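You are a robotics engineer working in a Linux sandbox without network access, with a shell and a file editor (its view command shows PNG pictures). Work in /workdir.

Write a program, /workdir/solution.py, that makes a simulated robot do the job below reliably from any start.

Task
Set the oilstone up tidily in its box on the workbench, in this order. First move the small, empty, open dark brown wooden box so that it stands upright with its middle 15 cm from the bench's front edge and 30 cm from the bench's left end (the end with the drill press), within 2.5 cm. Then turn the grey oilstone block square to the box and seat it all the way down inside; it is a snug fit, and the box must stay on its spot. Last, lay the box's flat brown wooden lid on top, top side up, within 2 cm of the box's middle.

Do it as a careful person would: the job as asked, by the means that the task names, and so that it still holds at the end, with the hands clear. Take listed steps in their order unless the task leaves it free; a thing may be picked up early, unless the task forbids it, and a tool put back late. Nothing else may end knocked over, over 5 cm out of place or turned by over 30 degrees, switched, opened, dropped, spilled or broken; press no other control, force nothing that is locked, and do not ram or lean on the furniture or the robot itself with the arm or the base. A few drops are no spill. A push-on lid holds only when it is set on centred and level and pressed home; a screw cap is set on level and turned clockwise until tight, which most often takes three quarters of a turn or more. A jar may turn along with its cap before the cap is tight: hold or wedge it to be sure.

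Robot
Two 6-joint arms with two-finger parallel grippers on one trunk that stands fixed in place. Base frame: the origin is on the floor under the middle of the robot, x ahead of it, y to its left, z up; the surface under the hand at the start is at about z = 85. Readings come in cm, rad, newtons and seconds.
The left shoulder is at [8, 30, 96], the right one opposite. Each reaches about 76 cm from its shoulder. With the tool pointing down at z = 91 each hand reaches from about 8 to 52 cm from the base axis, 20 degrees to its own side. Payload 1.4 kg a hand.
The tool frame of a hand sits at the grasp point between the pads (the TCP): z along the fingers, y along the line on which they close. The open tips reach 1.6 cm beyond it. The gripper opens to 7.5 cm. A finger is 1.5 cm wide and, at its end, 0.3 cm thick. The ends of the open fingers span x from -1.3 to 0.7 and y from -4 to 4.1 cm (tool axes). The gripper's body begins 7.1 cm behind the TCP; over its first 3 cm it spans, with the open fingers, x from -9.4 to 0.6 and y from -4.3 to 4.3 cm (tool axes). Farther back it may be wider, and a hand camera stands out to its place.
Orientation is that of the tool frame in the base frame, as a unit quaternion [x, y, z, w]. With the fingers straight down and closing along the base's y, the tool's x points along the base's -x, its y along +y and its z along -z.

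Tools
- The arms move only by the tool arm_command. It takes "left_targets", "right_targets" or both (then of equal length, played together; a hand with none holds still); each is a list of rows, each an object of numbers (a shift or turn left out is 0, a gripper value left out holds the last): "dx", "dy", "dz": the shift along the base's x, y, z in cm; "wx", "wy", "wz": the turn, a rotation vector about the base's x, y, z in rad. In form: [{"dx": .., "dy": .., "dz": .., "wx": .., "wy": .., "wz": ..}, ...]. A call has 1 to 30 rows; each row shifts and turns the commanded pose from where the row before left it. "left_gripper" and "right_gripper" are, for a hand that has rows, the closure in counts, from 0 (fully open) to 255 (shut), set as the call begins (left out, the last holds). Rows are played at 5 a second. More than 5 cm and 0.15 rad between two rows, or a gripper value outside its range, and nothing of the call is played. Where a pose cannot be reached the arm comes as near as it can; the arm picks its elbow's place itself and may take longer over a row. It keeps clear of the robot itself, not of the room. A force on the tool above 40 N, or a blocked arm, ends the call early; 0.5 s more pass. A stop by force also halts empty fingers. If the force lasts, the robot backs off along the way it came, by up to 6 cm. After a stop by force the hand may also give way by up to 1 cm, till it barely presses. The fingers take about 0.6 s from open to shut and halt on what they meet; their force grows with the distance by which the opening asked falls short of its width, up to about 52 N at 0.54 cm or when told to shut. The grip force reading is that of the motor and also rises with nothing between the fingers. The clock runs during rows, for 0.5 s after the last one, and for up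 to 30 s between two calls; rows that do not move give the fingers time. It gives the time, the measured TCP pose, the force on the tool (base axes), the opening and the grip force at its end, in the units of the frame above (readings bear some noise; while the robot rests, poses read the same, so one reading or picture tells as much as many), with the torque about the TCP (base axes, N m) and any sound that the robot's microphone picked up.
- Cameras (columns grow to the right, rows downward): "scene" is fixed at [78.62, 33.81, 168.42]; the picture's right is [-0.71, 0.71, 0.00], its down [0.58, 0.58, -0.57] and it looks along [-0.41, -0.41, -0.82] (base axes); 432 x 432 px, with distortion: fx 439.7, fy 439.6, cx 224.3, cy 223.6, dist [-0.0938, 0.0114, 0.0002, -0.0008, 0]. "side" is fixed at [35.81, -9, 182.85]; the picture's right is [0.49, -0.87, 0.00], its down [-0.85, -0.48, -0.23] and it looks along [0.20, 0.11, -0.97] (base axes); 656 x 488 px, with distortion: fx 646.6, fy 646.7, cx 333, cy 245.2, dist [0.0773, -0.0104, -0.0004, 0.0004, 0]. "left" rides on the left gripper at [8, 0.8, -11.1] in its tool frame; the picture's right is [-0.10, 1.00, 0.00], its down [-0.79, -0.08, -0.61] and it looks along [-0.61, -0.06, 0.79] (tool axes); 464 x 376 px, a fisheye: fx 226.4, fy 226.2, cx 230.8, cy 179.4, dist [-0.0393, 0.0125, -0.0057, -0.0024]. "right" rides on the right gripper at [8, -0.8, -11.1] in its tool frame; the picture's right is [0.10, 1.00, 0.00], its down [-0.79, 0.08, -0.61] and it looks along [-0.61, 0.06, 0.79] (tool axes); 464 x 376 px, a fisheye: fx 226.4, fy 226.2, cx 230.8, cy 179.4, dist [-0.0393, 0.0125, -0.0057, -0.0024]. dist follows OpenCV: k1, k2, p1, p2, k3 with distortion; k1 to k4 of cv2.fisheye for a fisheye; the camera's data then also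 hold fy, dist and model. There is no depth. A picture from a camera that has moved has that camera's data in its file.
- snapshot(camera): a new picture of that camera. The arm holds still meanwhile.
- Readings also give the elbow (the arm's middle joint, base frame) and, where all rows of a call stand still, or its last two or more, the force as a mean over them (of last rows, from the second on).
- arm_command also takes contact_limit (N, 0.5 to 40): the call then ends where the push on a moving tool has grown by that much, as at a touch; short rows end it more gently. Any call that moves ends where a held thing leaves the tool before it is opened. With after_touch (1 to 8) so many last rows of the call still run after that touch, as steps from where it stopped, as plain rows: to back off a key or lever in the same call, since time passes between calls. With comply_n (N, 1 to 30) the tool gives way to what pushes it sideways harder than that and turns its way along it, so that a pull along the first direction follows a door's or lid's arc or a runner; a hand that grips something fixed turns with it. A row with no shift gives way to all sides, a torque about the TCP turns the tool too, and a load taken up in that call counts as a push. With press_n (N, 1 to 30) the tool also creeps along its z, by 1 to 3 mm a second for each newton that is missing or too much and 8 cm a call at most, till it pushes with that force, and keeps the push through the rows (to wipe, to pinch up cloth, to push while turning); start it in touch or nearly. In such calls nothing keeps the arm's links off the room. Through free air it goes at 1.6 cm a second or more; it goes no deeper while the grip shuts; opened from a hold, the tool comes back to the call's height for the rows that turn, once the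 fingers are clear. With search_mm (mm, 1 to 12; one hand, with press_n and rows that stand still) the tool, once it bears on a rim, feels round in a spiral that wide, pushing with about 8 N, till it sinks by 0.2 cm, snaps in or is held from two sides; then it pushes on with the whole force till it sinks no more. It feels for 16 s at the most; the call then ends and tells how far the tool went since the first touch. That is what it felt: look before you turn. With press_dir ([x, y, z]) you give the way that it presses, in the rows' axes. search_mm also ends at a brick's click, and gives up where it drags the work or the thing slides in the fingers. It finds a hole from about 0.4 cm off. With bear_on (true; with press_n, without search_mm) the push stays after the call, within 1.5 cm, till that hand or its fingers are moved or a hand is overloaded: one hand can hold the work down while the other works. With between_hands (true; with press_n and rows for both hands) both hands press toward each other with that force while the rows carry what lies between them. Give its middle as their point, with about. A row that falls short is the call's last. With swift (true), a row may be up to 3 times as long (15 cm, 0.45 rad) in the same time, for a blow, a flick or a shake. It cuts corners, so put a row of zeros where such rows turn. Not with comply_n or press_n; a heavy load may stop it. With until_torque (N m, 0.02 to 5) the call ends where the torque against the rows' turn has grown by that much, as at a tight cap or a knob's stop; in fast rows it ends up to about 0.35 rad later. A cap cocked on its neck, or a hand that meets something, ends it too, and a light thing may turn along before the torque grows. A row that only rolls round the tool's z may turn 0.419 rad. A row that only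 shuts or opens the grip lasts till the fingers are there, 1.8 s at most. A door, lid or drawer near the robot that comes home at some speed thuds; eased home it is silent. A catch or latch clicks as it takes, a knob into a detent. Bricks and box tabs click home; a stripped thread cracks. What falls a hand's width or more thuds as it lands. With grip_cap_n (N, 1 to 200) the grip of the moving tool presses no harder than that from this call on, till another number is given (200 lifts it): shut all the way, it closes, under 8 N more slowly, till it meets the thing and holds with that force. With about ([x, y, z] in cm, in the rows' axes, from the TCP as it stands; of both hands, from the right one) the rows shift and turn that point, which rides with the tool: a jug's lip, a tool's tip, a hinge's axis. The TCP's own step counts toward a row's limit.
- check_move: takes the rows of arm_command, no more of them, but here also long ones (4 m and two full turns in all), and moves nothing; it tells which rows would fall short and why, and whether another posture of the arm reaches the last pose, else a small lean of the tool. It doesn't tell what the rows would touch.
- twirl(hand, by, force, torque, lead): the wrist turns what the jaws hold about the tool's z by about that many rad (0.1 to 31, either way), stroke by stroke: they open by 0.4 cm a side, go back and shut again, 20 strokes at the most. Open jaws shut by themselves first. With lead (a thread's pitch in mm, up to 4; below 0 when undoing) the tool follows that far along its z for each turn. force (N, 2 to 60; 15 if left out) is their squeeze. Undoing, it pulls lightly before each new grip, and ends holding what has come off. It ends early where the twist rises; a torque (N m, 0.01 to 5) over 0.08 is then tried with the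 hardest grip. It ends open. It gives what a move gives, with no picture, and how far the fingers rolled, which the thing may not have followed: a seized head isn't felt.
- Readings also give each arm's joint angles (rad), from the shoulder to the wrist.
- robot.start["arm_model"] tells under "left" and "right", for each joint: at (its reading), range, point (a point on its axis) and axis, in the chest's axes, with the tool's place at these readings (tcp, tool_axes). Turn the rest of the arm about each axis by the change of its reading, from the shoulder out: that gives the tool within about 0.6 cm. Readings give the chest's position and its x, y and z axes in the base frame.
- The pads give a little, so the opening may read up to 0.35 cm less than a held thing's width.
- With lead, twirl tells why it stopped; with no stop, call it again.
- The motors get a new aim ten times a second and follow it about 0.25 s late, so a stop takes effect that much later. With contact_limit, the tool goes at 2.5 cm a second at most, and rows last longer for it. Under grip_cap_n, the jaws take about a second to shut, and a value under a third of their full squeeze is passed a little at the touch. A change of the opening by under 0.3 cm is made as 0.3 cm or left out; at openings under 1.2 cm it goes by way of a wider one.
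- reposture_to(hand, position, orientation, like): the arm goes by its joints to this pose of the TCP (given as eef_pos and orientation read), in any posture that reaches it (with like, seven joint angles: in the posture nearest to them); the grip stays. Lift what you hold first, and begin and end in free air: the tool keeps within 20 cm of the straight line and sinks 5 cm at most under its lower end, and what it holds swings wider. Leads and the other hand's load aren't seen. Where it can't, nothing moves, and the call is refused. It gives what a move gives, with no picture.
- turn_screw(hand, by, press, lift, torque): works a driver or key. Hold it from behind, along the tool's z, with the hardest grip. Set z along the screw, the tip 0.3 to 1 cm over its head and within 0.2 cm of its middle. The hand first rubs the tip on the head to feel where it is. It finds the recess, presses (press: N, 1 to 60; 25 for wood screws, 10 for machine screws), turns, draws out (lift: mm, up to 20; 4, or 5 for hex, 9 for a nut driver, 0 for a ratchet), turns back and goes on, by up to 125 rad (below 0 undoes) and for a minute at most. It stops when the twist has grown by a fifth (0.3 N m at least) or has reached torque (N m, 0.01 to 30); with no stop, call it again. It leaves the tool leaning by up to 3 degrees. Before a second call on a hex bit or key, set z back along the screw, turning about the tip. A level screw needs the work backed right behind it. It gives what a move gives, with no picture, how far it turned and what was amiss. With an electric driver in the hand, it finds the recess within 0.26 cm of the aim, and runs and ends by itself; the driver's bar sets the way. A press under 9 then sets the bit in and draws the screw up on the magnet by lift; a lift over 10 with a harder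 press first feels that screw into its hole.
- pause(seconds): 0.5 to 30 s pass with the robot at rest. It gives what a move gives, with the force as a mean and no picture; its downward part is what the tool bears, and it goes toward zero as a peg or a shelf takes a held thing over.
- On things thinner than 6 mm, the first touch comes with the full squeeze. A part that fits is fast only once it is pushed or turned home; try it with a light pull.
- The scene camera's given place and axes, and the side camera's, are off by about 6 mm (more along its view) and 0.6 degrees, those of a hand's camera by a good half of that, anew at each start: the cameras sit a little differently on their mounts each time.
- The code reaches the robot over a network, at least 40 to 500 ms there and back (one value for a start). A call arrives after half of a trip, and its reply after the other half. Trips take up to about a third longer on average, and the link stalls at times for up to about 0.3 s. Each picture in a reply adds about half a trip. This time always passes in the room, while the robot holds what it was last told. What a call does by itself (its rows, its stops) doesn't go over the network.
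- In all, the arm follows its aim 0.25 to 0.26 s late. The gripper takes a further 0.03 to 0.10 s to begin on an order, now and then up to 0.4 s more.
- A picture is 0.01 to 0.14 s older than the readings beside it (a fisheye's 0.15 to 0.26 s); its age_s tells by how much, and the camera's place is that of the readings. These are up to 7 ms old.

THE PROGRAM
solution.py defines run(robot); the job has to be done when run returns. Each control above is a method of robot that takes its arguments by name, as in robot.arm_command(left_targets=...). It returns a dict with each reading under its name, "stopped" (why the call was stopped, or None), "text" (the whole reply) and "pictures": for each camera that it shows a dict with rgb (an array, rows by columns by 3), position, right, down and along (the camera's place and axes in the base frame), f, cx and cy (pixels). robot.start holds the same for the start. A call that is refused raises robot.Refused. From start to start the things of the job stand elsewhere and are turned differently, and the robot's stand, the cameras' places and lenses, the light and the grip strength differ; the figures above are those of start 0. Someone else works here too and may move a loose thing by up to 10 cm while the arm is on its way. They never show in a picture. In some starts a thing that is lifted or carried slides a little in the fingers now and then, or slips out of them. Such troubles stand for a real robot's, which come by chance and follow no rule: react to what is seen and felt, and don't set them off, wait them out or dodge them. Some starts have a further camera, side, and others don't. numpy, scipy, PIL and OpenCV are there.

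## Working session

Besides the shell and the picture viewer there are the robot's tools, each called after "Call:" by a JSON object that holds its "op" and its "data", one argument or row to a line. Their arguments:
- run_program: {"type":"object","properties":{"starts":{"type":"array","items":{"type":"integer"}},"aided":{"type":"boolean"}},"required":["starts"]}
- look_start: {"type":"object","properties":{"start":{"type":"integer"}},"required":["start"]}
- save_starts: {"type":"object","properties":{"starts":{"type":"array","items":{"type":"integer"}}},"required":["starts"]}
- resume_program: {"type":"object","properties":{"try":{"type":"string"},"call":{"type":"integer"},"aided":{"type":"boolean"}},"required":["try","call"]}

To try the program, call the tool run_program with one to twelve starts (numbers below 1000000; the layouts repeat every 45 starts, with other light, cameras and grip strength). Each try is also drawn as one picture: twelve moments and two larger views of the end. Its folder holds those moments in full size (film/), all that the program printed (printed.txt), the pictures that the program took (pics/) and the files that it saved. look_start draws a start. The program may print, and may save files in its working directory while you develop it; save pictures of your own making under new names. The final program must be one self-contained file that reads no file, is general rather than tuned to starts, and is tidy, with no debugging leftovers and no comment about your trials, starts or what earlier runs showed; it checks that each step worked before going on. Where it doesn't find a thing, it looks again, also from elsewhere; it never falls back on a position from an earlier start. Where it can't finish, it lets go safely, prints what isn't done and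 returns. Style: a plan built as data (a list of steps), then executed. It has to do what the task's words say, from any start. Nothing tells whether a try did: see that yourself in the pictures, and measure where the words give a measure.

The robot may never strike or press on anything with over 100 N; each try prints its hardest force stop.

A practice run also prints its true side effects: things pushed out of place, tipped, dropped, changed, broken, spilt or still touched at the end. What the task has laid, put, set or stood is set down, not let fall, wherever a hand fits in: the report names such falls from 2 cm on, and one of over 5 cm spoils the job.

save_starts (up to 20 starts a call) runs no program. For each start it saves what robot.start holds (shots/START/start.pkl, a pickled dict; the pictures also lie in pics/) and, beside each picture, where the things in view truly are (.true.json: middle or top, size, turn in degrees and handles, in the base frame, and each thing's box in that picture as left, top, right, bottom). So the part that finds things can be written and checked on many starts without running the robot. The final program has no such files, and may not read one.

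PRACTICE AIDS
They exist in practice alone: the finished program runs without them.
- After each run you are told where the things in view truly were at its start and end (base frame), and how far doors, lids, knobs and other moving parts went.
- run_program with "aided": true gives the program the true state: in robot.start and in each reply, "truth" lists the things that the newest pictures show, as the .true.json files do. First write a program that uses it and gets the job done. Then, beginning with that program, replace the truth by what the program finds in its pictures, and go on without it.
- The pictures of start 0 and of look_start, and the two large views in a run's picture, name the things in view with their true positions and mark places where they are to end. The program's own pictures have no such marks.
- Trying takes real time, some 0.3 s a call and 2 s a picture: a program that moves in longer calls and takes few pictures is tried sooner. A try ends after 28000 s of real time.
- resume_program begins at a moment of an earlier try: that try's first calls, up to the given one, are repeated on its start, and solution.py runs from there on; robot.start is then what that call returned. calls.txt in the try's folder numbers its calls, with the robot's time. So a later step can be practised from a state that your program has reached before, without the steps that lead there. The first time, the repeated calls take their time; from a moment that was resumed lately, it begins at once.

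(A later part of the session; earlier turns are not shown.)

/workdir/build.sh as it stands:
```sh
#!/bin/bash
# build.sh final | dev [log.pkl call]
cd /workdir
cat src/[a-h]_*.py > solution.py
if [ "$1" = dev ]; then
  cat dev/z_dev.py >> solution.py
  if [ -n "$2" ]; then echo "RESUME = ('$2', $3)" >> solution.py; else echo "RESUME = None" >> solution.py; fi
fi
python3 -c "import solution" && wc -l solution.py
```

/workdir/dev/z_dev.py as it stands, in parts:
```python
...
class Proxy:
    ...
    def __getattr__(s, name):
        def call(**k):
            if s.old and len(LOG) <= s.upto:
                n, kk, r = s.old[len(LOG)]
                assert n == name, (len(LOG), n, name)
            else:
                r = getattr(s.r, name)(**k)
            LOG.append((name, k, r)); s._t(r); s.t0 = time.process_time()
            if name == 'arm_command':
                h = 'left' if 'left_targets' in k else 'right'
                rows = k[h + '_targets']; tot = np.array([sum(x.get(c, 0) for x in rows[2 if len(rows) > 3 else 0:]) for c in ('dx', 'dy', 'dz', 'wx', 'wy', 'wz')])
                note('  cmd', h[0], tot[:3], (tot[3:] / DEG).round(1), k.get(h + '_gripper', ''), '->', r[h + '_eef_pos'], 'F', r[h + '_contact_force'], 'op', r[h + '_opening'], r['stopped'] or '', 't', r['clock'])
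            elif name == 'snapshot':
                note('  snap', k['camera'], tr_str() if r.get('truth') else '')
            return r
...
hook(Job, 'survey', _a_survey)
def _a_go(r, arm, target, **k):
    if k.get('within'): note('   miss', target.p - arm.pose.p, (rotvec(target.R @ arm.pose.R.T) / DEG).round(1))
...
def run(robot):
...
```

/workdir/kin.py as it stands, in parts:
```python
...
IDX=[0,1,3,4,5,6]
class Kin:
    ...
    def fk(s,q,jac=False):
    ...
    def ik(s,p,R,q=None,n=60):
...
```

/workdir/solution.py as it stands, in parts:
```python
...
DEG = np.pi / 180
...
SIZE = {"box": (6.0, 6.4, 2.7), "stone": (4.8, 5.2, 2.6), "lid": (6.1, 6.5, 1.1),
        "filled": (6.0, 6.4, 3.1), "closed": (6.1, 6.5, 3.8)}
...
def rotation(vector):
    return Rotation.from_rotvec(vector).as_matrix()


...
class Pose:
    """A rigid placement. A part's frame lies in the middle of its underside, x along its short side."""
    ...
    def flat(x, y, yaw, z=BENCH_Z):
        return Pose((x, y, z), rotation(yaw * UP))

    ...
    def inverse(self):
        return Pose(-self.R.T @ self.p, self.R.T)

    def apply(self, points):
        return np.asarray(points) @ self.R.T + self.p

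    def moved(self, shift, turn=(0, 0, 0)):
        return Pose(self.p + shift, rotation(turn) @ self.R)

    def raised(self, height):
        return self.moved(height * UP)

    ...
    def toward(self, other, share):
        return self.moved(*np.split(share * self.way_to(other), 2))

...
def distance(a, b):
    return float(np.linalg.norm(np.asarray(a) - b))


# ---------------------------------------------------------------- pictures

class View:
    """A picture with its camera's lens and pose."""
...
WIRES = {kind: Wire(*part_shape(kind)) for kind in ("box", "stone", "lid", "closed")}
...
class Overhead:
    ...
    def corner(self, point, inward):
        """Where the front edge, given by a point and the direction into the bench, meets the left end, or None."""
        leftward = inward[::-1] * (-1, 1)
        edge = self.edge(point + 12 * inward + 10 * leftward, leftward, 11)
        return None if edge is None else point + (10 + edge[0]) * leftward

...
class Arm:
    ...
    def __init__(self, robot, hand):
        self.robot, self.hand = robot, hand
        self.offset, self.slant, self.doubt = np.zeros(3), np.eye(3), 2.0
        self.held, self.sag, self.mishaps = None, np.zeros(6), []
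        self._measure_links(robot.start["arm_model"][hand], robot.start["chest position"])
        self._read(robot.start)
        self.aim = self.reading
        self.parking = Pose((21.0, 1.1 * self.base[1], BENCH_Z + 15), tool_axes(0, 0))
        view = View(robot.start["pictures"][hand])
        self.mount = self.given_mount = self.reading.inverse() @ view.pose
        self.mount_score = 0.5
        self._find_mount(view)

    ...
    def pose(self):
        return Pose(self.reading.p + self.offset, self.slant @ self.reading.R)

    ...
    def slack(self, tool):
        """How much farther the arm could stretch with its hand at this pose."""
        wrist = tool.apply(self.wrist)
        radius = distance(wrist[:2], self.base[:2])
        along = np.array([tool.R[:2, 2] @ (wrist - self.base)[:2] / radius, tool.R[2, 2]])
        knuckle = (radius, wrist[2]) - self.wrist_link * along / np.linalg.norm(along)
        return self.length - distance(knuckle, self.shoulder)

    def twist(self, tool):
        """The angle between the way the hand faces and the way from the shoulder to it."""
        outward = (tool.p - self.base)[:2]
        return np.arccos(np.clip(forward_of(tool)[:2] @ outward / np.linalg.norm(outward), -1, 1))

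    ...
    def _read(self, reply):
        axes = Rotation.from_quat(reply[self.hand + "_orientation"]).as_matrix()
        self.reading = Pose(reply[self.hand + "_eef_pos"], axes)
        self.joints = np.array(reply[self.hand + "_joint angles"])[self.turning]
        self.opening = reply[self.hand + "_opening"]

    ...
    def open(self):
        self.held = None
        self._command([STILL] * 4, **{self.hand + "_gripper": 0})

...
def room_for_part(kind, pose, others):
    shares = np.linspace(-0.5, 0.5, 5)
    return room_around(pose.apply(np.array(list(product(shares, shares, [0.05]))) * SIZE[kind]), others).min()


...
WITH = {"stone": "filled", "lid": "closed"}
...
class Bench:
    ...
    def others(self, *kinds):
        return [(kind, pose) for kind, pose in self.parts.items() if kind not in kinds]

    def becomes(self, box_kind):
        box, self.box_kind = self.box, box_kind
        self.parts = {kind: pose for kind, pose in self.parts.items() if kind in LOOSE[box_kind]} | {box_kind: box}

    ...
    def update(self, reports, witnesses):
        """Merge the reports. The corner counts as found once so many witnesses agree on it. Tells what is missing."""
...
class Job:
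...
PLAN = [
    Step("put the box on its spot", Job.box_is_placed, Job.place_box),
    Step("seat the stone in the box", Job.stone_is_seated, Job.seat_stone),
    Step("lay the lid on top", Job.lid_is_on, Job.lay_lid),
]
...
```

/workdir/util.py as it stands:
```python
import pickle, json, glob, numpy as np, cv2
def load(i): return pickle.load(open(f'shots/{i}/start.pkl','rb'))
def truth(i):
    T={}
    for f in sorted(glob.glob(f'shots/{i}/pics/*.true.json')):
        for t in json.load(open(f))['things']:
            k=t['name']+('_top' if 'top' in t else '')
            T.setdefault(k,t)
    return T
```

```bash
cd /workdir && sed -i "/^exec(open('\/workdir\/dev\/fault.py')/d" dev/z_dev.py && sed -i 's#cat dev/z_dev.py >> solution.py#cat dev/z_dev.py dev/fault.py >> solution.py#' build.sh && ./build.sh dev && cat > t15.py <<'EOF'
# offline planner walk-through from the true places
from util import *
import sys,time
exec(''.join(open(f).read() for f in sorted(glob.glob('src/[a-h]_*.py'))))
class Stop(Exception): pass
def one(i):
    class Rb: start=load(i)
    T=truth(i); job=Job(Rb); b=job.bench; t=T['workbench left end_top']['top']
    b.corner=np.array([t[0]+2-15,t[1]-8+30]); b.inward=np.array([1.,0])
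    for k,n in (('box','oilstone box'),('stone','oilstone'),('lid','oilstone box lid')): b.parts[k]=Pose.flat(*T[n]['centre'][:2],T[n]['yaw']*DEG)
    out=[]
    def pick(kind,m):
        tool=b.parts[kind]@m.grip; t2=m.target@m.grip
        line=[b.parts[kind].toward(Pose.flat(*m.target.xy,m.target.yaw),s) for s in np.linspace(0,1,20)]
        oth=b.others(kind,*([b.box_kind] if m.target.p[2]>85.5 else []))
        room=min(room_for_part(kind,p,oth).min() for p in line) if oth else 20
        out.append(f"{kind[0]}{m.arm.hand[0].upper()} c{m.cost:.0f} t{180-tool.lean/DEG:.0f} w{m.arm.twist(tool)/DEG:.0f}/{m.arm.twist(t2)/DEG:.0f} s{m.arm.slack(tool):.0f}/{m.arm.slack(t2):.0f}"+(f' OVER{room:.0f}' if room<0.5 else ''))
        if m.target.p[2]>85.5: b.becomes(WITH[kind]); raise Stop
        b.parts[kind]=m.target; raise Stop
    job.pick=pick; t0=time.time()
    for r in range(8):
        und=[s for s in PLAN if not s.is_done(job)]
        if not und: break
        try: und[0].do(job)
        except Stop: pass
        except Setback as e: out.append(str(e)); break
    return f'{i:2d} '+' | '.join(out)+f' {time.time()-t0:.0f}s'
if __name__=='__main__':
    import multiprocessing as mp
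    cv2.setNumThreads(1)
    with mp.Pool(2) as p:
        for l in p.imap(one,range(30)): print(l)
EOF
OMP_NUM_THREADS=1 python3 t15.py
```

```text
1372 solution.py
 0 bR c1 t40 w1/16 s6/5 | sL c4 t45 w40/11 s16/4 | lR c1 t40 w19/16 s19/4 0s
 1 bR c8 t50 w25/11 s2/13 | bL c1 t35 w13/3 s8/5 | sL c4 t45 w29/3 s20/5 | lR c1 t25 w26/16 s6/6 | lL c1 t35 w8/3 s5/5 2s
 2 bR c2 t45 w43/16 s5/7 | sL c4 t45 w41/11 s14/4 | lR c1 t40 w16/16 s23/4 0s
 3 bL c5 t50 w5/3 s4/13 | sL c4 t45 w47/3 s15/5 | lR c2 t35 w22/35 s7/5 | lL c1 t35 w33/3 s7/5 1s
 4 bR c6 t50 w1/5 s5/3 | sL c9 t25 w21/48 s4/7 | sL c8 t50 w42/28 s15/2 | lR c7 t50 w32/5 s5/2 1s
 5 bR c3 t50 w20/9 s10/3 | sL c3 t40 w48/21 s6/5 | lR c6 t50 w37/9 s22/3 0s
 6 bR c1 t40 w0/16 s6/5 | sL c4 t45 w37/11 s17/4 | lR c2 t40 w31/16 s18/4 0s
 7 bR c1 t40 w24/16 s8/5 | sL c4 t45 w52/11 s10/4 | lR c1 t40 w19/16 s16/4 0s
 8 bR c2 t50 w13/19 s6/5 | sL c7 t50 w41/13 s18/2 | lR c4 t45 w21/19 s14/2 0s
 9 bR c4 t45 w5/34 s10/5 | sL c5 t50 w13/29 s19/4 | lR c3 t45 w39/34 s14/4 0s
10 bL c1 t35 w37/1 s4/10 | sL c1 t35 w17/1 s6/5 | lL c5 t50 w24/1 s3/16 0s
11 bR c7 t50 w23/28 s6/5 | sL c5 t45 w3/34 s16/3 | lR c5 t45 w50/28 s12/2 0s
12 bR c2 t45 w15/12 s10/4 | sL c2 t40 w2/16 s16/4 | lR c2 t45 w34/12 s24/4 0s
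13 bR c6 t50 w46/15 s4/4 | sL c6 t50 w36/18 s18/4 | lR c8 t50 w17/15 s10/2 0s
14 bR c1 t40 w10/26 s11/4 | sL c3 t40 w19/1 s18/3 | lL c1 t35 w15/1 s6/6 0s
15 bR c2 t50 w3/19 s11/4 | sL c7 t50 w32/13 s14/2 | lR c5 t45 w34/19 s19/2 0s
16 bR c2 t50 w16/19 s9/5 | sL c7 t50 w10/13 s12/2 | lR c5 t45 w41/19 s12/2 0s
17 bR c1 t45 w3/8 s6/4 | sL c5 t50 w5/36 s26/5 | lL c3 t45 w11/55 s7/5 0s
18 bR c5 t45 w34/34 s6/5 | sL c5 t50 w23/29 s12/4 | lR c3 t45 w40/34 s11/4 0s
19 bR c4 t50 w21/19 s7/3 | sL c1 t35 w0/11 s9/4 | lL c4 t45 w45/11 s3/13 0s
20 bR c2 t40 w34/16 s9/5 | sL c3 t45 w2/11 s20/4 | lR c1 t40 w16/16 s11/4 0s
21 bR c3 t45 w38/12 s4/4 | sL c2 t40 w2/16 s13/4 | lL c2 t40 w25/16 s5/9 0s
22 bR c1 t40 w6/16 s10/5 | sL c3 t45 w25/11 s18/4 | lR c2 t40 w55/16 s15/4 0s
23 bR c3 t40 w54/19 s5/5 | sL c1 t30 w15/4 s22/5 | lR c1 t40 w6/19 s15/5 0s
24 bR c2 t50 w29/1 s9/5 | sL c15 t40 w31/41 s3/12 | sR c11 t55 w22/1 s5/3 | lR c3 t45 w34/1 s4/3 1s
25 bL c2 t45 w24/1 s4/14 | sL c3 t35 w58/1 s13/5 | lL c2 t45 w17/1 s4/14 0s
26 bR c0 t30 w2/13 s5/5 | sL c2 t35 w48/9 s14/4 | lR c1 t30 w3/13 s11/4 0s
27 bL c4 t50 w55/21 s5/15 | sL c3 t40 w35/21 s11/5 | lR c5 t50 w2/9 s18/3 0s
28 bR c4 t50 w1/36 s5/10 | bL c2 t40 w32/18 s9/5 | sL c5 t50 w11/18 s12/4 | lR c8 t50 w32/15 s15/2 2s
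29 bR c6 t50 w35/28 s5/5 | sL c5 t45 w10/34 s11/3 | lR c4 t45 w28/28 s16/2 0s
```

Call:
{"op": "run_program", "data": {
  "starts": [4,24,13,8,10,28],
  "aided": true
}}

```text
start 4: the program ran to its end; ended at 3 s after 1 calls; force stops 0; side effects: none; picture: runs/009_start4/film.png
truly, at the start (base frame, cm): oilstone box middle [62.0, 0.9, 86.3], turned -60.0 degrees; workbench left end top [58.0, 16.0, 85.0], turned -90.0 degrees; oilstone middle [59.3, 33.8, 86.3], turned -107.0 degrees; oilstone box top [62.0, 0.9, 85.5], turned -60.0 degrees; oilstone box lid middle [64.5, -11.6, 85.5], turned -104.0 degrees; lid blank middle [73.0, -31.0, 85.5], turned -90.0 degrees; needle file middle [71.7, -41.5, 85.1], turned -86.0 degrees; raw lid casting middle [73.0, -21.5, 85.7], turned -90.0 degrees; lid blank middle [74.5, -26.5, 85.5], turned -90.0 degrees; raw lid casting middle [74.5, -17.5, 85.7], turned -90.0 degrees; safety goggles middle [80.0, 25.0, 88.7], turned -75.0 degrees; silicone lid mould middle [78.0, -40.0, 86.6], turned -90.0 degrees; mixing cup middle [76.0, -12.5, 87.4], turned -90.0 degrees; stirring stick middle [80.0, -21.5, 85.1], turned -82.0 degrees; kitchen scale tare button middle [74.5, -2.5, 86.9], slid to -0.0 (shut 0.0, open 0.2)
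truly, at the end (base frame, cm): oilstone box middle [62.0, 0.9, 86.3], turned -60.0 degrees; workbench left end top [58.0, 16.0, 85.0], turned -90.0 degrees; oilstone middle [59.3, 33.8, 86.3], turned -107.0 degrees; oilstone box top [62.0, 0.9, 85.5], turned -60.0 degrees; oilstone box lid middle [64.5, -11.6, 85.5], turned -104.0 degrees; lid blank middle [73.0, -31.0, 85.5], turned -90.0 degrees; needle file middle [71.7, -41.5, 85.1], turned -86.0 degrees; raw lid casting middle [73.0, -21.5, 85.7], turned -90.0 degrees; lid blank middle [74.5, -26.5, 85.5], turned -90.0 degrees; raw lid casting middle [74.5, -17.5, 85.7], turned -90.0 degrees; silicone lid mould middle [78.0, -40.0, 86.6], turned -90.0 degrees; mixing cup middle [76.0, -12.5, 87.4], turned -90.0 degrees; safety goggles middle [80.0, 25.0, 88.7], turned -75.0 degrees; stirring stick middle [80.0, -21.5, 85.1], turned -82.0 degrees; kitchen scale tare button middle [74.5, -2.5, 86.9], slid to -0.0 (shut 0.0, open 0.2)
truly, parts that move: kitchen scale tare button slides from 0 (shut) to 2 (open) mm: -0 at the start, -0 to -0 on the way, -0 at the end
 in rise
    self.go(self.pose.moved((missing + 1) * (UP + 0.4 * homeward / np.linalg.norm(homeward))), 2.0, within=1.5)
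    ~~~~~~~^^^^^^^^^^^^^^^^^^^^^^^^^^^^^^^^^^^^^^^^^^^^^^^^^^^^^^^^^^^^^^^^^^^^^^^^^^^^^^^^^^^^^^^^^^^^^^^^^^^^
  File "solution.py", line 1316, in g
    if after: after(r, *a, **k)
              ~~~~~^^^^^^^^^^^^
TypeError: _a_go() takes 3 positional arguments but 4 were given

calls 2

start 24: the program ran to its end; ended at 2 s after 1 calls; force stops 0; side effects: none; picture: runs/009_start24/film.png
truly, at the start (base frame, cm): oilstone box middle [61.5, -14.4, 86.3], turned -136.0 degrees; workbench left end top [58.0, 11.0, 85.0], turned -90.0 degrees; oilstone middle [64.9, 25.7, 86.3], turned -153.0 degrees; oilstone box top [61.5, -14.4, 85.5], turned -136.0 degrees; oilstone box lid middle [65.9, -34.3, 85.5], turned 30.0 degrees; raw lid casting middle [73.0, -26.5, 85.7], turned -90.0 degrees; lid blank middle [73.0, -36.0, 85.5], turned -90.0 degrees; lid blank middle [74.5, -31.5, 85.5], turned -90.0 degrees; raw lid casting middle [74.5, -22.5, 85.7], turned -90.0 degrees; needle file middle [71.7, -46.5, 85.1], turned -86.0 degrees; mixing cup middle [76.0, -17.5, 87.4], turned -90.0 degrees; safety goggles middle [80.0, 20.0, 88.7], turned -75.0 degrees; stirring stick middle [80.0, -26.5, 85.1], turned -82.0 degrees; silicone lid mould middle [78.0, -45.0, 86.6], turned -90.0 degrees; kitchen scale tare button middle [74.5, -7.5, 86.9], slid to -0.0 (shut 0.0, open 0.2)
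truly, at the end (base frame, cm): oilstone box middle [61.5, -14.4, 86.3], turned -136.0 degrees; workbench left end top [58.0, 11.0, 85.0], turned -90.0 degrees; oilstone middle [64.9, 25.7, 86.3], turned -153.0 degrees; oilstone box top [61.5, -14.4, 85.5], turned -136.0 degrees; oilstone box lid middle [65.9, -34.3, 85.5], turned 30.0 degrees; raw lid casting middle [73.0, -26.5, 85.7], turned -90.0 degrees; lid blank middle [73.0, -36.0, 85.5], turned -90.0 degrees; lid blank middle [74.5, -31.5, 85.5], turned -90.0 degrees; raw lid casting middle [74.5, -22.5, 85.7], turned -90.0 degrees; needle file middle [71.7, -46.5, 85.1], turned -86.0 degrees; mixing cup middle [76.0, -17.5, 87.4], turned -90.0 degrees; stirring stick middle [80.0, -26.5, 85.1], turned -82.0 degrees; silicone lid mould middle [78.0, -45.0, 86.6], turned -90.0 degrees; kitchen scale tare button middle [74.5, -7.5, 86.9], slid to -0.0 (shut 0.0, open 0.2); safety goggles middle [80.0, 20.0, 88.7], turned -75.0 degrees
truly, parts that move: kitchen scale tare button slides from 0 (shut) to 2 (open) mm: -0 at the start, -0 to -0 on the way, -0 at the end
 in rise
    self.go(self.pose.moved((missing + 1) * (UP + 0.4 * homeward / np.linalg.norm(homeward))), 2.0, within=1.5)
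    ~~~~~~~^^^^^^^^^^^^^^^^^^^^^^^^^^^^^^^^^^^^^^^^^^^^^^^^^^^^^^^^^^^^^^^^^^^^^^^^^^^^^^^^^^^^^^^^^^^^^^^^^^^^
  File "solution.py", line 1316, in g
    if after: after(r, *a, **k)
              ~~~~~^^^^^^^^^^^^
TypeError: _a_go() takes 3 positional arguments but 4 were given

calls 2

start 13: the program ran to its end; ended at 2 s after 1 calls; force stops 0; side effects: none; picture: runs/009_start13/film.png
truly, at the start (base frame, cm): oilstone box middle [61.1, -5.8, 86.3], turned -21.0 degrees; workbench left end top [58.0, 16.0, 85.0], turned -90.0 degrees; oilstone middle [52.4, 30.0, 86.3], turned 125.0 degrees; oilstone box top [61.1, -5.8, 85.5], turned -21.0 degrees; oilstone box lid middle [62.4, -16.2, 85.5], turned 177.0 degrees; lid blank middle [73.0, -31.0, 85.5], turned -90.0 degrees; needle file middle [71.7, -41.5, 85.1], turned -86.0 degrees; raw lid casting middle [73.0, -21.5, 85.7], turned -90.0 degrees; lid blank middle [74.5, -26.5, 85.5], turned -90.0 degrees; raw lid casting middle [74.5, -17.5, 85.7], turned -90.0 degrees; safety goggles middle [80.0, 25.0, 88.7], turned -75.0 degrees; silicone lid mould middle [78.0, -40.0, 86.6], turned -90.0 degrees; mixing cup middle [76.0, -12.5, 87.4], turned -90.0 degrees; stirring stick middle [80.0, -21.5, 85.1], turned -82.0 degrees; kitchen scale tare button middle [74.5, -2.5, 86.9], slid to -0.0 (shut 0.0, open 0.2)
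truly, at the end (base frame, cm): oilstone box middle [61.1, -5.8, 86.3], turned -21.0 degrees; workbench left end top [58.0, 16.0, 85.0], turned -90.0 degrees; oilstone middle [52.4, 30.0, 86.3], turned 125.0 degrees; oilstone box top [61.1, -5.8, 85.5], turned -21.0 degrees; oilstone box lid middle [62.4, -16.2, 85.5], turned 177.0 degrees; lid blank middle [73.0, -31.0, 85.5], turned -90.0 degrees; needle file middle [71.7, -41.5, 85.1], turned -86.0 degrees; raw lid casting middle [73.0, -21.5, 85.7], turned -90.0 degrees; lid blank middle [74.5, -26.5, 85.5], turned -90.0 degrees; raw lid casting middle [74.5, -17.5, 85.7], turned -90.0 degrees; silicone lid mould middle [78.0, -40.0, 86.6], turned -90.0 degrees; mixing cup middle [76.0, -12.5, 87.4], turned -90.0 degrees; safety goggles middle [80.0, 25.0, 88.7], turned -75.0 degrees; stirring stick middle [80.0, -21.5, 85.1], turned -82.0 degrees; kitchen scale tare button middle [74.5, -2.5, 86.9], slid to -0.0 (shut 0.0, open 0.2)
truly, parts that move: kitchen scale tare button slides from 0 (shut) to 2 (open) mm: -0 at the start, -0 to -0 on the way, -0 at the end
 in rise
    self.go(self.pose.moved((missing + 1) * (UP + 0.4 * homeward / np.linalg.norm(homeward))), 2.0, within=1.5)
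    ~~~~~~~^^^^^^^^^^^^^^^^^^^^^^^^^^^^^^^^^^^^^^^^^^^^^^^^^^^^^^^^^^^^^^^^^^^^^^^^^^^^^^^^^^^^^^^^^^^^^^^^^^^^
  File "solution.py", line 1316, in g
    if after: after(r, *a, **k)
              ~~~~~^^^^^^^^^^^^
TypeError: _a_go() takes 3 positional arguments but 4 were given

calls 2

start 8: the program ran to its end; ended at 2 s after 1 calls; force stops 0; side effects: none; picture: runs/009_start8/film.png
truly, at the start (base frame, cm): oilstone box middle [64.8, -10.9, 86.3], turned 31.0 degrees; workbench left end top [58.0, 11.0, 85.0], turned -90.0 degrees; oilstone middle [50.6, 22.0, 86.3], turned -141.0 degrees; oilstone box top [64.8, -10.9, 85.5], turned 31.0 degrees; oilstone box lid middle [57.9, -31.2, 85.5], turned -161.0 degrees; raw lid casting middle [73.0, -26.5, 85.7], turned -90.0 degrees; lid blank middle [73.0, -36.0, 85.5], turned -90.0 degrees; lid blank middle [74.5, -31.5, 85.5], turned -90.0 degrees; raw lid casting middle [74.5, -22.5, 85.7], turned -90.0 degrees; needle file middle [71.7, -46.5, 85.1], turned -86.0 degrees; mixing cup middle [76.0, -17.5, 87.4], turned -90.0 degrees; safety goggles middle [80.0, 20.0, 88.7], turned -75.0 degrees; stirring stick middle [80.0, -26.5, 85.1], turned -82.0 degrees; silicone lid mould middle [78.0, -45.0, 86.6], turned -90.0 degrees; kitchen scale tare button middle [74.5, -7.5, 86.9], slid to -0.0 (shut 0.0, open 0.2)
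truly, at the end (base frame, cm): oilstone box middle [64.8, -10.9, 86.3], turned 31.0 degrees; workbench left end top [58.0, 11.0, 85.0], turned -90.0 degrees; oilstone middle [50.6, 22.0, 86.3], turned -141.0 degrees; oilstone box top [64.8, -10.9, 85.5], turned 31.0 degrees; oilstone box lid middle [57.9, -31.2, 85.5], turned -161.0 degrees; raw lid casting middle [73.0, -26.5, 85.7], turned -90.0 degrees; lid blank middle [73.0, -36.0, 85.5], turned -90.0 degrees; lid blank middle [74.5, -31.5, 85.5], turned -90.0 degrees; raw lid casting middle [74.5, -22.5, 85.7], turned -90.0 degrees; needle file middle [71.7, -46.5, 85.1], turned -86.0 degrees; mixing cup middle [76.0, -17.5, 87.4], turned -90.0 degrees; stirring stick middle [80.0, -26.5, 85.1], turned -82.0 degrees; silicone lid mould middle [78.0, -45.0, 86.6], turned -90.0 degrees; kitchen scale tare button middle [74.5, -7.5, 86.9], slid to -0.0 (shut 0.0, open 0.2); safety goggles middle [80.0, 20.0, 88.7], turned -75.0 degrees
truly, parts that move: kitchen scale tare button slides from 0 (shut) to 2 (open) mm: -0 at the start, -0 to -0 on the way, -0 at the end
 in rise
    self.go(self.pose.moved((missing + 1) * (UP + 0.4 * homeward / np.linalg.norm(homeward))), 2.0, within=1.5)
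    ~~~~~~~^^^^^^^^^^^^^^^^^^^^^^^^^^^^^^^^^^^^^^^^^^^^^^^^^^^^^^^^^^^^^^^^^^^^^^^^^^^^^^^^^^^^^^^^^^^^^^^^^^^^
  File "solution.py", line 1316, in g
    if after: after(r, *a, **k)
              ~~~~~^^^^^^^^^^^^
TypeError: _a_go() takes 3 positional arguments but 4 were given

calls 2

start 10: the program ran to its end; ended at 3 s after 1 calls; force stops 0; side effects: none; picture: runs/009_start10/film.png
truly, at the start (base frame, cm): oilstone box middle [57.0, 8.1, 86.3], turned -60.0 degrees; workbench left end top [53.0, 21.0, 85.0], turned -90.0 degrees; oilstone middle [61.0, 30.8, 86.3], turned 164.0 degrees; oilstone box top [57.0, 8.1, 85.5], turned -60.0 degrees; oilstone box lid middle [55.5, -11.1, 85.5], turned 117.0 degrees; needle file middle [66.7, -36.5, 85.1], turned -86.0 degrees; lid blank middle [68.0, -26.0, 85.5], turned -90.0 degrees; lid blank middle [69.5, -21.5, 85.5], turned -90.0 degrees; raw lid casting middle [68.0, -16.5, 85.7], turned -90.0 degrees; safety goggles middle [75.0, 30.0, 88.7], turned -75.0 degrees; silicone lid mould middle [73.0, -35.0, 86.6], turned -90.0 degrees; raw lid casting middle [69.5, -12.5, 85.7], turned -90.0 degrees; stirring stick middle [75.0, -16.5, 85.1], turned -82.0 degrees; red marking pen middle [73.7, -47.4, 85.3], turned 136.0 degrees; mixing cup middle [71.0, -7.5, 87.4], turned -90.0 degrees; kitchen scale tare button middle [69.5, 2.5, 86.9], slid to -0.0 (shut 0.0, open 0.2)
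truly, at the end (base frame, cm): oilstone box middle [57.0, 8.1, 86.3], turned -60.0 degrees; workbench left end top [53.0, 21.0, 85.0], turned -90.0 degrees; oilstone middle [61.0, 30.8, 86.3], turned 164.0 degrees; oilstone box top [57.0, 8.1, 85.5], turned -60.0 degrees; oilstone box lid middle [55.5, -11.1, 85.5], turned 117.0 degrees; needle file middle [66.7, -36.5, 85.1], turned -86.0 degrees; lid blank middle [68.0, -26.0, 85.5], turned -90.0 degrees; lid blank middle [69.5, -21.5, 85.5], turned -90.0 degrees; raw lid casting middle [68.0, -16.5, 85.7], turned -90.0 degrees; silicone lid mould middle [73.0, -35.0, 86.6], turned -90.0 degrees; raw lid casting middle [69.5, -12.5, 85.7], turned -90.0 degrees; safety goggles middle [75.0, 30.0, 88.7], turned -75.0 degrees; stirring stick middle [75.0, -16.5, 85.1], turned -82.0 degrees; red marking pen middle [73.7, -47.4, 85.3], turned 136.0 degrees; mixing cup middle [71.0, -7.5, 87.4], turned -90.0 degrees; lapping board middle [71.7, -56.6, 85.5], turned -87.0 degrees
truly, parts that move: kitchen scale tare button slides from 0 (shut) to 2 (open) mm: -0 at the start, -0 to -0 on the way, -0 at the end
 in rise
    self.go(self.pose.moved((missing + 1) * (UP + 0.4 * homeward / np.linalg.norm(homeward))), 2.0, within=1.5)
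    ~~~~~~~^^^^^^^^^^^^^^^^^^^^^^^^^^^^^^^^^^^^^^^^^^^^^^^^^^^^^^^^^^^^^^^^^^^^^^^^^^^^^^^^^^^^^^^^^^^^^^^^^^^^
  File "solution.py", line 1316, in g
    if after: after(r, *a, **k)
              ~~~~~^^^^^^^^^^^^
TypeError: _a_go() takes 3 positional arguments but 4 were given

calls 2

start 28: the program ran to its end; ended at 2 s after 1 calls; force stops 0; side effects: none; picture: runs/009_start28/film.png
truly, at the start (base frame, cm): oilstone box middle [62.0, 1.3, 86.3], turned -60.0 degrees; workbench left end top [58.0, 16.0, 85.0], turned -90.0 degrees; oilstone middle [62.5, 26.9, 86.3], turned 76.0 degrees; oilstone box top [62.0, 1.3, 85.5], turned -60.0 degrees; oilstone box lid middle [53.9, -13.3, 85.5], turned -12.0 degrees; lid blank middle [73.0, -31.0, 85.5], turned -90.0 degrees; needle file middle [71.7, -41.5, 85.1], turned -86.0 degrees; raw lid casting middle [73.0, -21.5, 85.7], turned -90.0 degrees; lid blank middle [74.5, -26.5, 85.5], turned -90.0 degrees; raw lid casting middle [74.5, -17.5, 85.7], turned -90.0 degrees; safety goggles middle [80.0, 25.0, 88.7], turned -75.0 degrees; silicone lid mould middle [78.0, -40.0, 86.6], turned -90.0 degrees; mixing cup middle [76.0, -12.5, 87.4], turned -90.0 degrees; stirring stick middle [80.0, -21.5, 85.1], turned -82.0 degrees; kitchen scale tare button middle [74.5, -2.5, 86.9], slid to -0.0 (shut 0.0, open 0.2)
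truly, at the end (base frame, cm): oilstone box middle [62.0, 1.3, 86.3], turned -60.0 degrees; workbench left end top [58.0, 16.0, 85.0], turned -90.0 degrees; oilstone middle [62.5, 26.9, 86.3], turned 76.0 degrees; oilstone box top [62.0, 1.3, 85.5], turned -60.0 degrees; oilstone box lid middle [53.9, -13.3, 85.5], turned -12.0 degrees; lid blank middle [73.0, -31.0, 85.5], turned -90.0 degrees; needle file middle [71.7, -41.5, 85.1], turned -86.0 degrees; raw lid casting middle [73.0, -21.5, 85.7], turned -90.0 degrees; lid blank middle [74.5, -26.5, 85.5], turned -90.0 degrees; raw lid casting middle [74.5, -17.5, 85.7], turned -90.0 degrees; silicone lid mould middle [78.0, -40.0, 86.6], turned -90.0 degrees; mixing cup middle [76.0, -12.5, 87.4], turned -90.0 degrees; safety goggles middle [80.0, 25.0, 88.7], turned -75.0 degrees; stirring stick middle [80.0, -21.5, 85.1], turned -82.0 degrees; kitchen scale tare button middle [74.5, -2.5, 86.9], slid to -0.0 (shut 0.0, open 0.2)
truly, parts that move: kitchen scale tare button slides from 0 (shut) to 2 (open) mm: -0 at the start, -0 to -0 on the way, -0 at the end
 in rise
    self.go(self.pose.moved((missing + 1) * (UP + 0.4 * homeward / np.linalg.norm(homeward))), 2.0, within=1.5)
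    ~~~~~~~^^^^^^^^^^^^^^^^^^^^^^^^^^^^^^^^^^^^^^^^^^^^^^^^^^^^^^^^^^^^^^^^^^^^^^^^^^^^^^^^^^^^^^^^^^^^^^^^^^^^
  File "solution.py", line 1316, in g
    if after: after(r, *a, **k)
              ~~~~~^^^^^^^^^^^^
TypeError: _a_go() takes 3 positional arguments but 4 were given

calls 2
```

```bash
cd /workdir && sed -i 's/def _a_go(r, arm, target, \*\*k):/def _a_go(r, arm, target, *a, **k):/' dev/z_dev.py && ./build.sh dev && cat > mock.py <<'EOF'
# crude stand-in for the simulator: ideal arms, flat-shaded pictures; only for smoke tests of the program's flow
import sys,os,copy,importlib.util,numpy as np,cv2
from util import *
from kin import Kin,IDX,Rot
spec=importlib.util.spec_from_file_location('solution','/workdir/solution.py'); S=importlib.util.module_from_spec(spec); spec.loader.exec_module(S)
Pose=S.Pose; DEG=S.DEG
COL={'box':(70,52,44),'stone':(125,120,105),'lid':(105,85,72),'finger':(35,35,35)}
class Mock:
    class Refused(Exception): pass
    def __init__(s,i,opt):
        s.opt=opt; st=load(i); T=truth(i); s.s0=st; t=T['workbench left end_top']['top']; s.corner=(t[0]-13,t[1]+22)
        s.P={k:Pose.flat(*T[n]['centre'][:2],T[n]['yaw']*DEG) for k,n in (('box','oilstone box'),('stone','oilstone'),('lid','oilstone box lid'))}
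        s.k={h:Kin(st['arm_model'][h],np.array(st['chest position'])) for h in S.HANDS}; s.q={h:s.k[h].at.copy() for h in S.HANDS}
        s.tool={h:Pose(st[h+'_eef_pos'],Rot.from_quat(st[h+'_orientation']).as_matrix()) for h in S.HANDS}; s.aim=dict(s.tool)
        s.mount={h:s.tool[h].inverse()@S.View(st['pictures'][h]).pose for h in S.HANDS}; s.op={h:7.5 for h in S.HANDS}; s.held={}; s.n=0; s.rays={}
        s.start=copy.copy(st); s.start['pictures']={c:s.pic(c) for c in st['pictures'] if c not in opt.get('no',())}
    def boxes(s):
        for k,p in s.P.items():
            for so in S.WIRES[k].solids: yield k,p,-so.offsets[3:],so.offsets[:3]
    def pic(s,c):
        pic=dict(s.s0['pictures'][c])
        if c in S.HANDS:
            p=s.tool[c]@s.mount[c]; pic.update(position=list(p.p),right=list(p.R[:,0]),down=list(p.R[:,1]),along=list(p.R[:,2]))
        v=S.View(pic); H,W=v.rgb.shape[:2]
        if c not in s.rays:
            uv=np.stack(np.meshgrid(np.arange(W),np.arange(H)),-1).reshape(-1,1,2).astype(float); K=np.array([[v.focal[0],0,v.centre[0]],[0,v.focal[1],v.centre[1]],[0,0,1]])
            xy=(cv2.fisheye.undistortPoints(uv,K,v.dist) if v.fisheye else cv2.undistortPoints(uv,K,v.dist)).reshape(-1,2); s.rays[c]=np.c_[np.clip(xy,-50,50),np.ones(len(xy))]
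        d=s.rays[c]@v.pose.R.T; o=v.pose.p; t=(85-o[2])/np.minimum(d[:,2],-1e-6); g=o+t[:,None]*d
        on=(g[:,0]>s.corner[0])&(g[:,1]<s.corner[1])&(g[:,0]<120); im=np.where(on[:,None],(190.,145,85),(80.,75,62)); t=np.where(on,t,1e9)
        if c in s.opt.get('blind',()): on[:]=False
        for k,p,lo,hi in s.boxes():
            if (c,k) in s.opt.get('hide',()): continue
            oo=(o-p.p)@p.R; dd=d@p.R+1e-12; a,b=(lo-oo)/dd,(hi-oo)/dd; tn=np.minimum(a,b); t0=tn.max(1); hit=(t0<np.maximum(a,b).min(1))&(t0>0)&(t0<t)
            im[hit]=np.array(COL[k])*np.array([.55,.7,1.])[tn[hit].argmax(1)][:,None]; t[hit]=t0[hit]
        pic['rgb']=np.clip(cv2.GaussianBlur(im.reshape(H,W,3),(0,0),.8)+np.random.randn(H,W,3)*1.5,0,255).astype(np.uint8)
        if c in s.opt.get('blind',()): pic['rgb'][:]=60
        return pic
    def snapshot(s,camera): return {'pictures':{camera:s.pic(camera)},'stopped':None}
    def rest(s,k,p):
        b=s.P['box']; d=S.distance(p.xy,b.xy)
        if k=='stone' and d<0.9: return 85.5
        if k!='box' and d<3.2: return 87.7
        return 85.
    def drop(s,h):
        k,rel=s.held.pop(h); p=s.P[k]; z=s.rest(k,p)
        s.P[k]=s.P['box'].raised(.5) if z==85.5 else Pose.flat(*p.xy,p.yaw,z)
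    def arm_command(s,**kw):
        h='left' if 'left_targets' in kw else 'right'; rows=kw[h+'_targets']; s.n+=1; stopped=None
        if not 1<=len(rows)<=30: raise s.Refused('rows')
        for r in rows:
            m=np.array([r[c] for c in('dx','dy','dz','wx','wy','wz')])
            if np.linalg.norm(m[:3])>5 or np.linalg.norm(m[3:])>.15: raise s.Refused('row too long')
        g=kw.get(h+'_gripper')
        if g==0:
            s.op[h]=7.5
            if h in s.held: s.drop(h)
        if g==255:
            s.op[h]=0
            for k,p in sorted(s.P.items(),key=lambda kp:-kp[1].p[2]):
                rel=s.tool[h].inverse()@p
                if np.linalg.norm(rel.apply((0,0,S.SIZE[k][2]/2)))<3.2 and not (k=='stone' and p.p[2]==85.5):
                    s.op[h]=S.SIZE[k][int(np.argmax(np.abs(rel.R[1])))]-.08; s.held[h]=(k,rel); break
        for r in rows: s.aim[h]=s.aim[h].moved([r['dx'],r['dy'],r['dz']],[r['wx'],r['wy'],r['wz']])
        t=s.aim[h]; qa=s.k[h].ik(t.p,t.R,s.q[h],n=200)[0]; q=np.clip(s.q[h],qa-S.JOINT_PLAY,qa+S.JOINT_PLAY); t=Pose(*s.k[h].fk(q))
        if h in s.held:
            k,rel=s.held[h]; p=t@rel; z=s.rest(k,p); z=86.35 if z==85.5 else z
            if p.p[2]<z and s.P[k].p[2]>z-.3: t=t.raised(z-p.p[2]); q=s.k[h].ik(t.p,t.R,q,n=200)[0]
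            old=s.P[k]; s.P[k]=t@rel
            if k=='box' and s.P['stone'].p[2]>85.4:
                for o in ('stone','lid'):
                    if S.distance(s.P[o].xy,old.xy)<2: s.P[o]=s.P[k]@old.inverse()@s.P[o]
        s.q[h],s.tool[h]=q,t
        f=s.opt.get('fault')
        if f and f(s,h): stopped='the held thing left the tool'; s.op[h]=0; s.aim[h]=t
        r={'stopped':stopped,'clock':s.n}
        for a in S.HANDS: r.update({a+'_eef_pos':list(s.tool[a].p.round(2)),a+'_orientation':Rot.from_matrix(s.tool[a].R).as_quat(),a+'_joint angles':np.insert(s.q[a],2,0),a+'_opening':s.op[a],a+'_contact_force':0})
        return r
def once(cond,act):
    done=[]
    def f(s,h):
        if not done and cond(s,h): done.append(1); return act(s,h)
    return f
def near(k,d): return lambda s,h: h in s.held and s.held[h][0]==k and S.distance(s.P[k].xy,s.P['box'].xy)<d
def put(k,rel):
    def a(s,h): s.held.pop(h); s.P[k]=s.P['box']@rel; return True
    return a
def shift(k,v):
    def a(s,h):
        for o in s.P:
            if o!=k and S.distance(s.P[o].xy,s.P[k].xy)<1: s.P[o]=s.P[o].moved(v)
        s.P[k]=s.P[k].moved(v)
    return a
holding=lambda k: lambda s,h: h in s.held and s.held[h][0]==k
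CASES={'plain':{},'noside':{'no':('side',)},'blind':{'blind':('side',),'hide':[('scene','lid')]},'gone':{'hide':[(c,'lid') for c in('scene','side','left','right')]},
 'perch':{'fault':once(near('stone',3),put('stone',Pose((.3,0,1.7),S.rotation((0,-24*DEG,0)))))},
 'perch2':{'fault':once(near('stone',3),put('stone',Pose((0,.3,1.7),S.rotation((24*DEG,0,0)))))},
 'beside':{'fault':once(near('stone',8),put('stone',Pose((6.5,1,0),S.rotation((0,0,.2)))))},
 'lidoff':{'fault':once(near('lid',3),put('lid',Pose((1.8,.5,3.1),S.rotation((0,0,.2)))))},
 'lidlean':{'fault':once(near('lid',3),put('lid',Pose((0,5.4,1.4),S.rotation((-27*DEG,0,0)))))},
 'boxmoved':{'fault':once(holding('stone'),shift('box',(-3,-6,0)))},'filledmoved':{'fault':once(holding('lid'),shift('box',(-3,5,0)))}}
if __name__=='__main__':
    cv2.setNumThreads(1); i=int(sys.argv[1])
    for case in sys.argv[2:]:
        os.makedirs(f'/workdir/runs/mock_{case}',exist_ok=True); os.chdir('/workdir'); m=Mock(i,CASES[case]); os.chdir(f'/workdir/runs/mock_{case}')
        for l in ('LOG','NOTE','EV','NEAR'): getattr(S,l,[]).clear()
        print('==',case); S.run(m); print({k:(p.p-(m.corner[0]+15,m.corner[1]-30,85)).round(1).tolist() for k,p in m.P.items()})
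EOF
export OMP_NUM_THREADS=1; (time python3 mock.py 0 plain perch lidoff boxmoved blind) > v/m1.txt 2>&1 & (python3 mock.py 2 noside perch2 beside lidlean filledmoved) > v/m2.txt 2>&1; wait; cat v/m1.txt v/m2.txt | cut -c1-200
```

```text
1372 solution.py
== plain
The oilstone is set up in its box.
calls 100
{'box': [-0.2, -0.0, 0.0], 'stone': [-0.2, -0.0, 0.5], 'lid': [-0.2, -0.2, 2.7]}
== perch
Setback: the stone has left the fingers
Setback: the stone is not where it was
Setback: the stone is not where it was
The oilstone is set up in its box.
calls 161
{'box': [-0.2, -0.0, 0.0], 'stone': [-0.2, -0.0, 0.5], 'lid': [-0.2, -0.1, 2.7]}
== lidoff
Setback: the lid has left the fingers
Setback: the lid is not where it was
Setback: the lid is not where it was
Setback: the lid is not where it was
Setback: the lid is not where it was
The oilstone is set up in its box.
calls 177
{'box': [-0.2, -0.0, 0.0], 'stone': [-0.2, -0.0, 0.5], 'lid': [-0.2, -0.1, 2.7]}
== boxmoved
Setback: the box is not where it was
The oilstone is set up in its box.
calls 164
{'box': [-0.2, 0.4, 0.0], 'stone': [-0.2, 0.4, 0.5], 'lid': [-0.2, 0.3, 2.7]}
== blind
The oilstone is set up in its box.
calls 114
{'box': [-0.2, -0.0, 0.0], 'stone': [-0.2, -0.0, 0.5], 'lid': [-0.2, -0.1, 2.7]}

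real	1m32.968s
user	1m31.338s
sys	0m0.669s
== noside
The oilstone is set up in its box.
calls 102
{'box': [-0.3, -0.2, 0.0], 'stone': [-0.3, -0.2, 0.5], 'lid': [-0.3, -0.3, 2.7]}
== perch2
Setback: the stone has left the fingers
Setback: the stone is not where it was
The oilstone is set up in its box.
calls 161
{'box': [-0.2, -0.2, 0.0], 'stone': [-0.2, -0.2, 0.5], 'lid': [-0.3, -0.3, 2.7]}
== beside
Setback: the stone has left the fingers
The oilstone is set up in its box.
calls 126
{'box': [-0.2, -0.2, 0.0], 'stone': [-0.2, -0.2, 0.5], 'lid': [-0.3, -0.3, 2.7]}
== lidlean
Setback: the lid has left the fingers
Setback: the lid is not where it was
Setback: the lid is not where it was
Setback: the lid is not where it was
Setback: the lid is not where it was
Setback: the lid is not where it was
Setback: the lid is not where it was
Setback: the lid is not where it was
Setback: the lid is not where it was
Setback: the lid is not where it was
Setback: the lid is not where it was
Setback: the lid is not where it was
Setback: the lid is not where it was
Not done: lay the lid on top
calls 175
{'box': [-0.2, -0.3, 0.0], 'stone': [-0.2, -0.3, 0.5], 'lid': [3.3, 3.9, 1.4]}
== filledmoved
Setback: the filled is not where it was
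The oilstone is set up in its box.
calls 173
{'box': [-0.2, 0.1, 0.0], 'stone': [-0.2, 0.1, 0.5], 'lid': [-0.2, -0.1, 2.7]}
```

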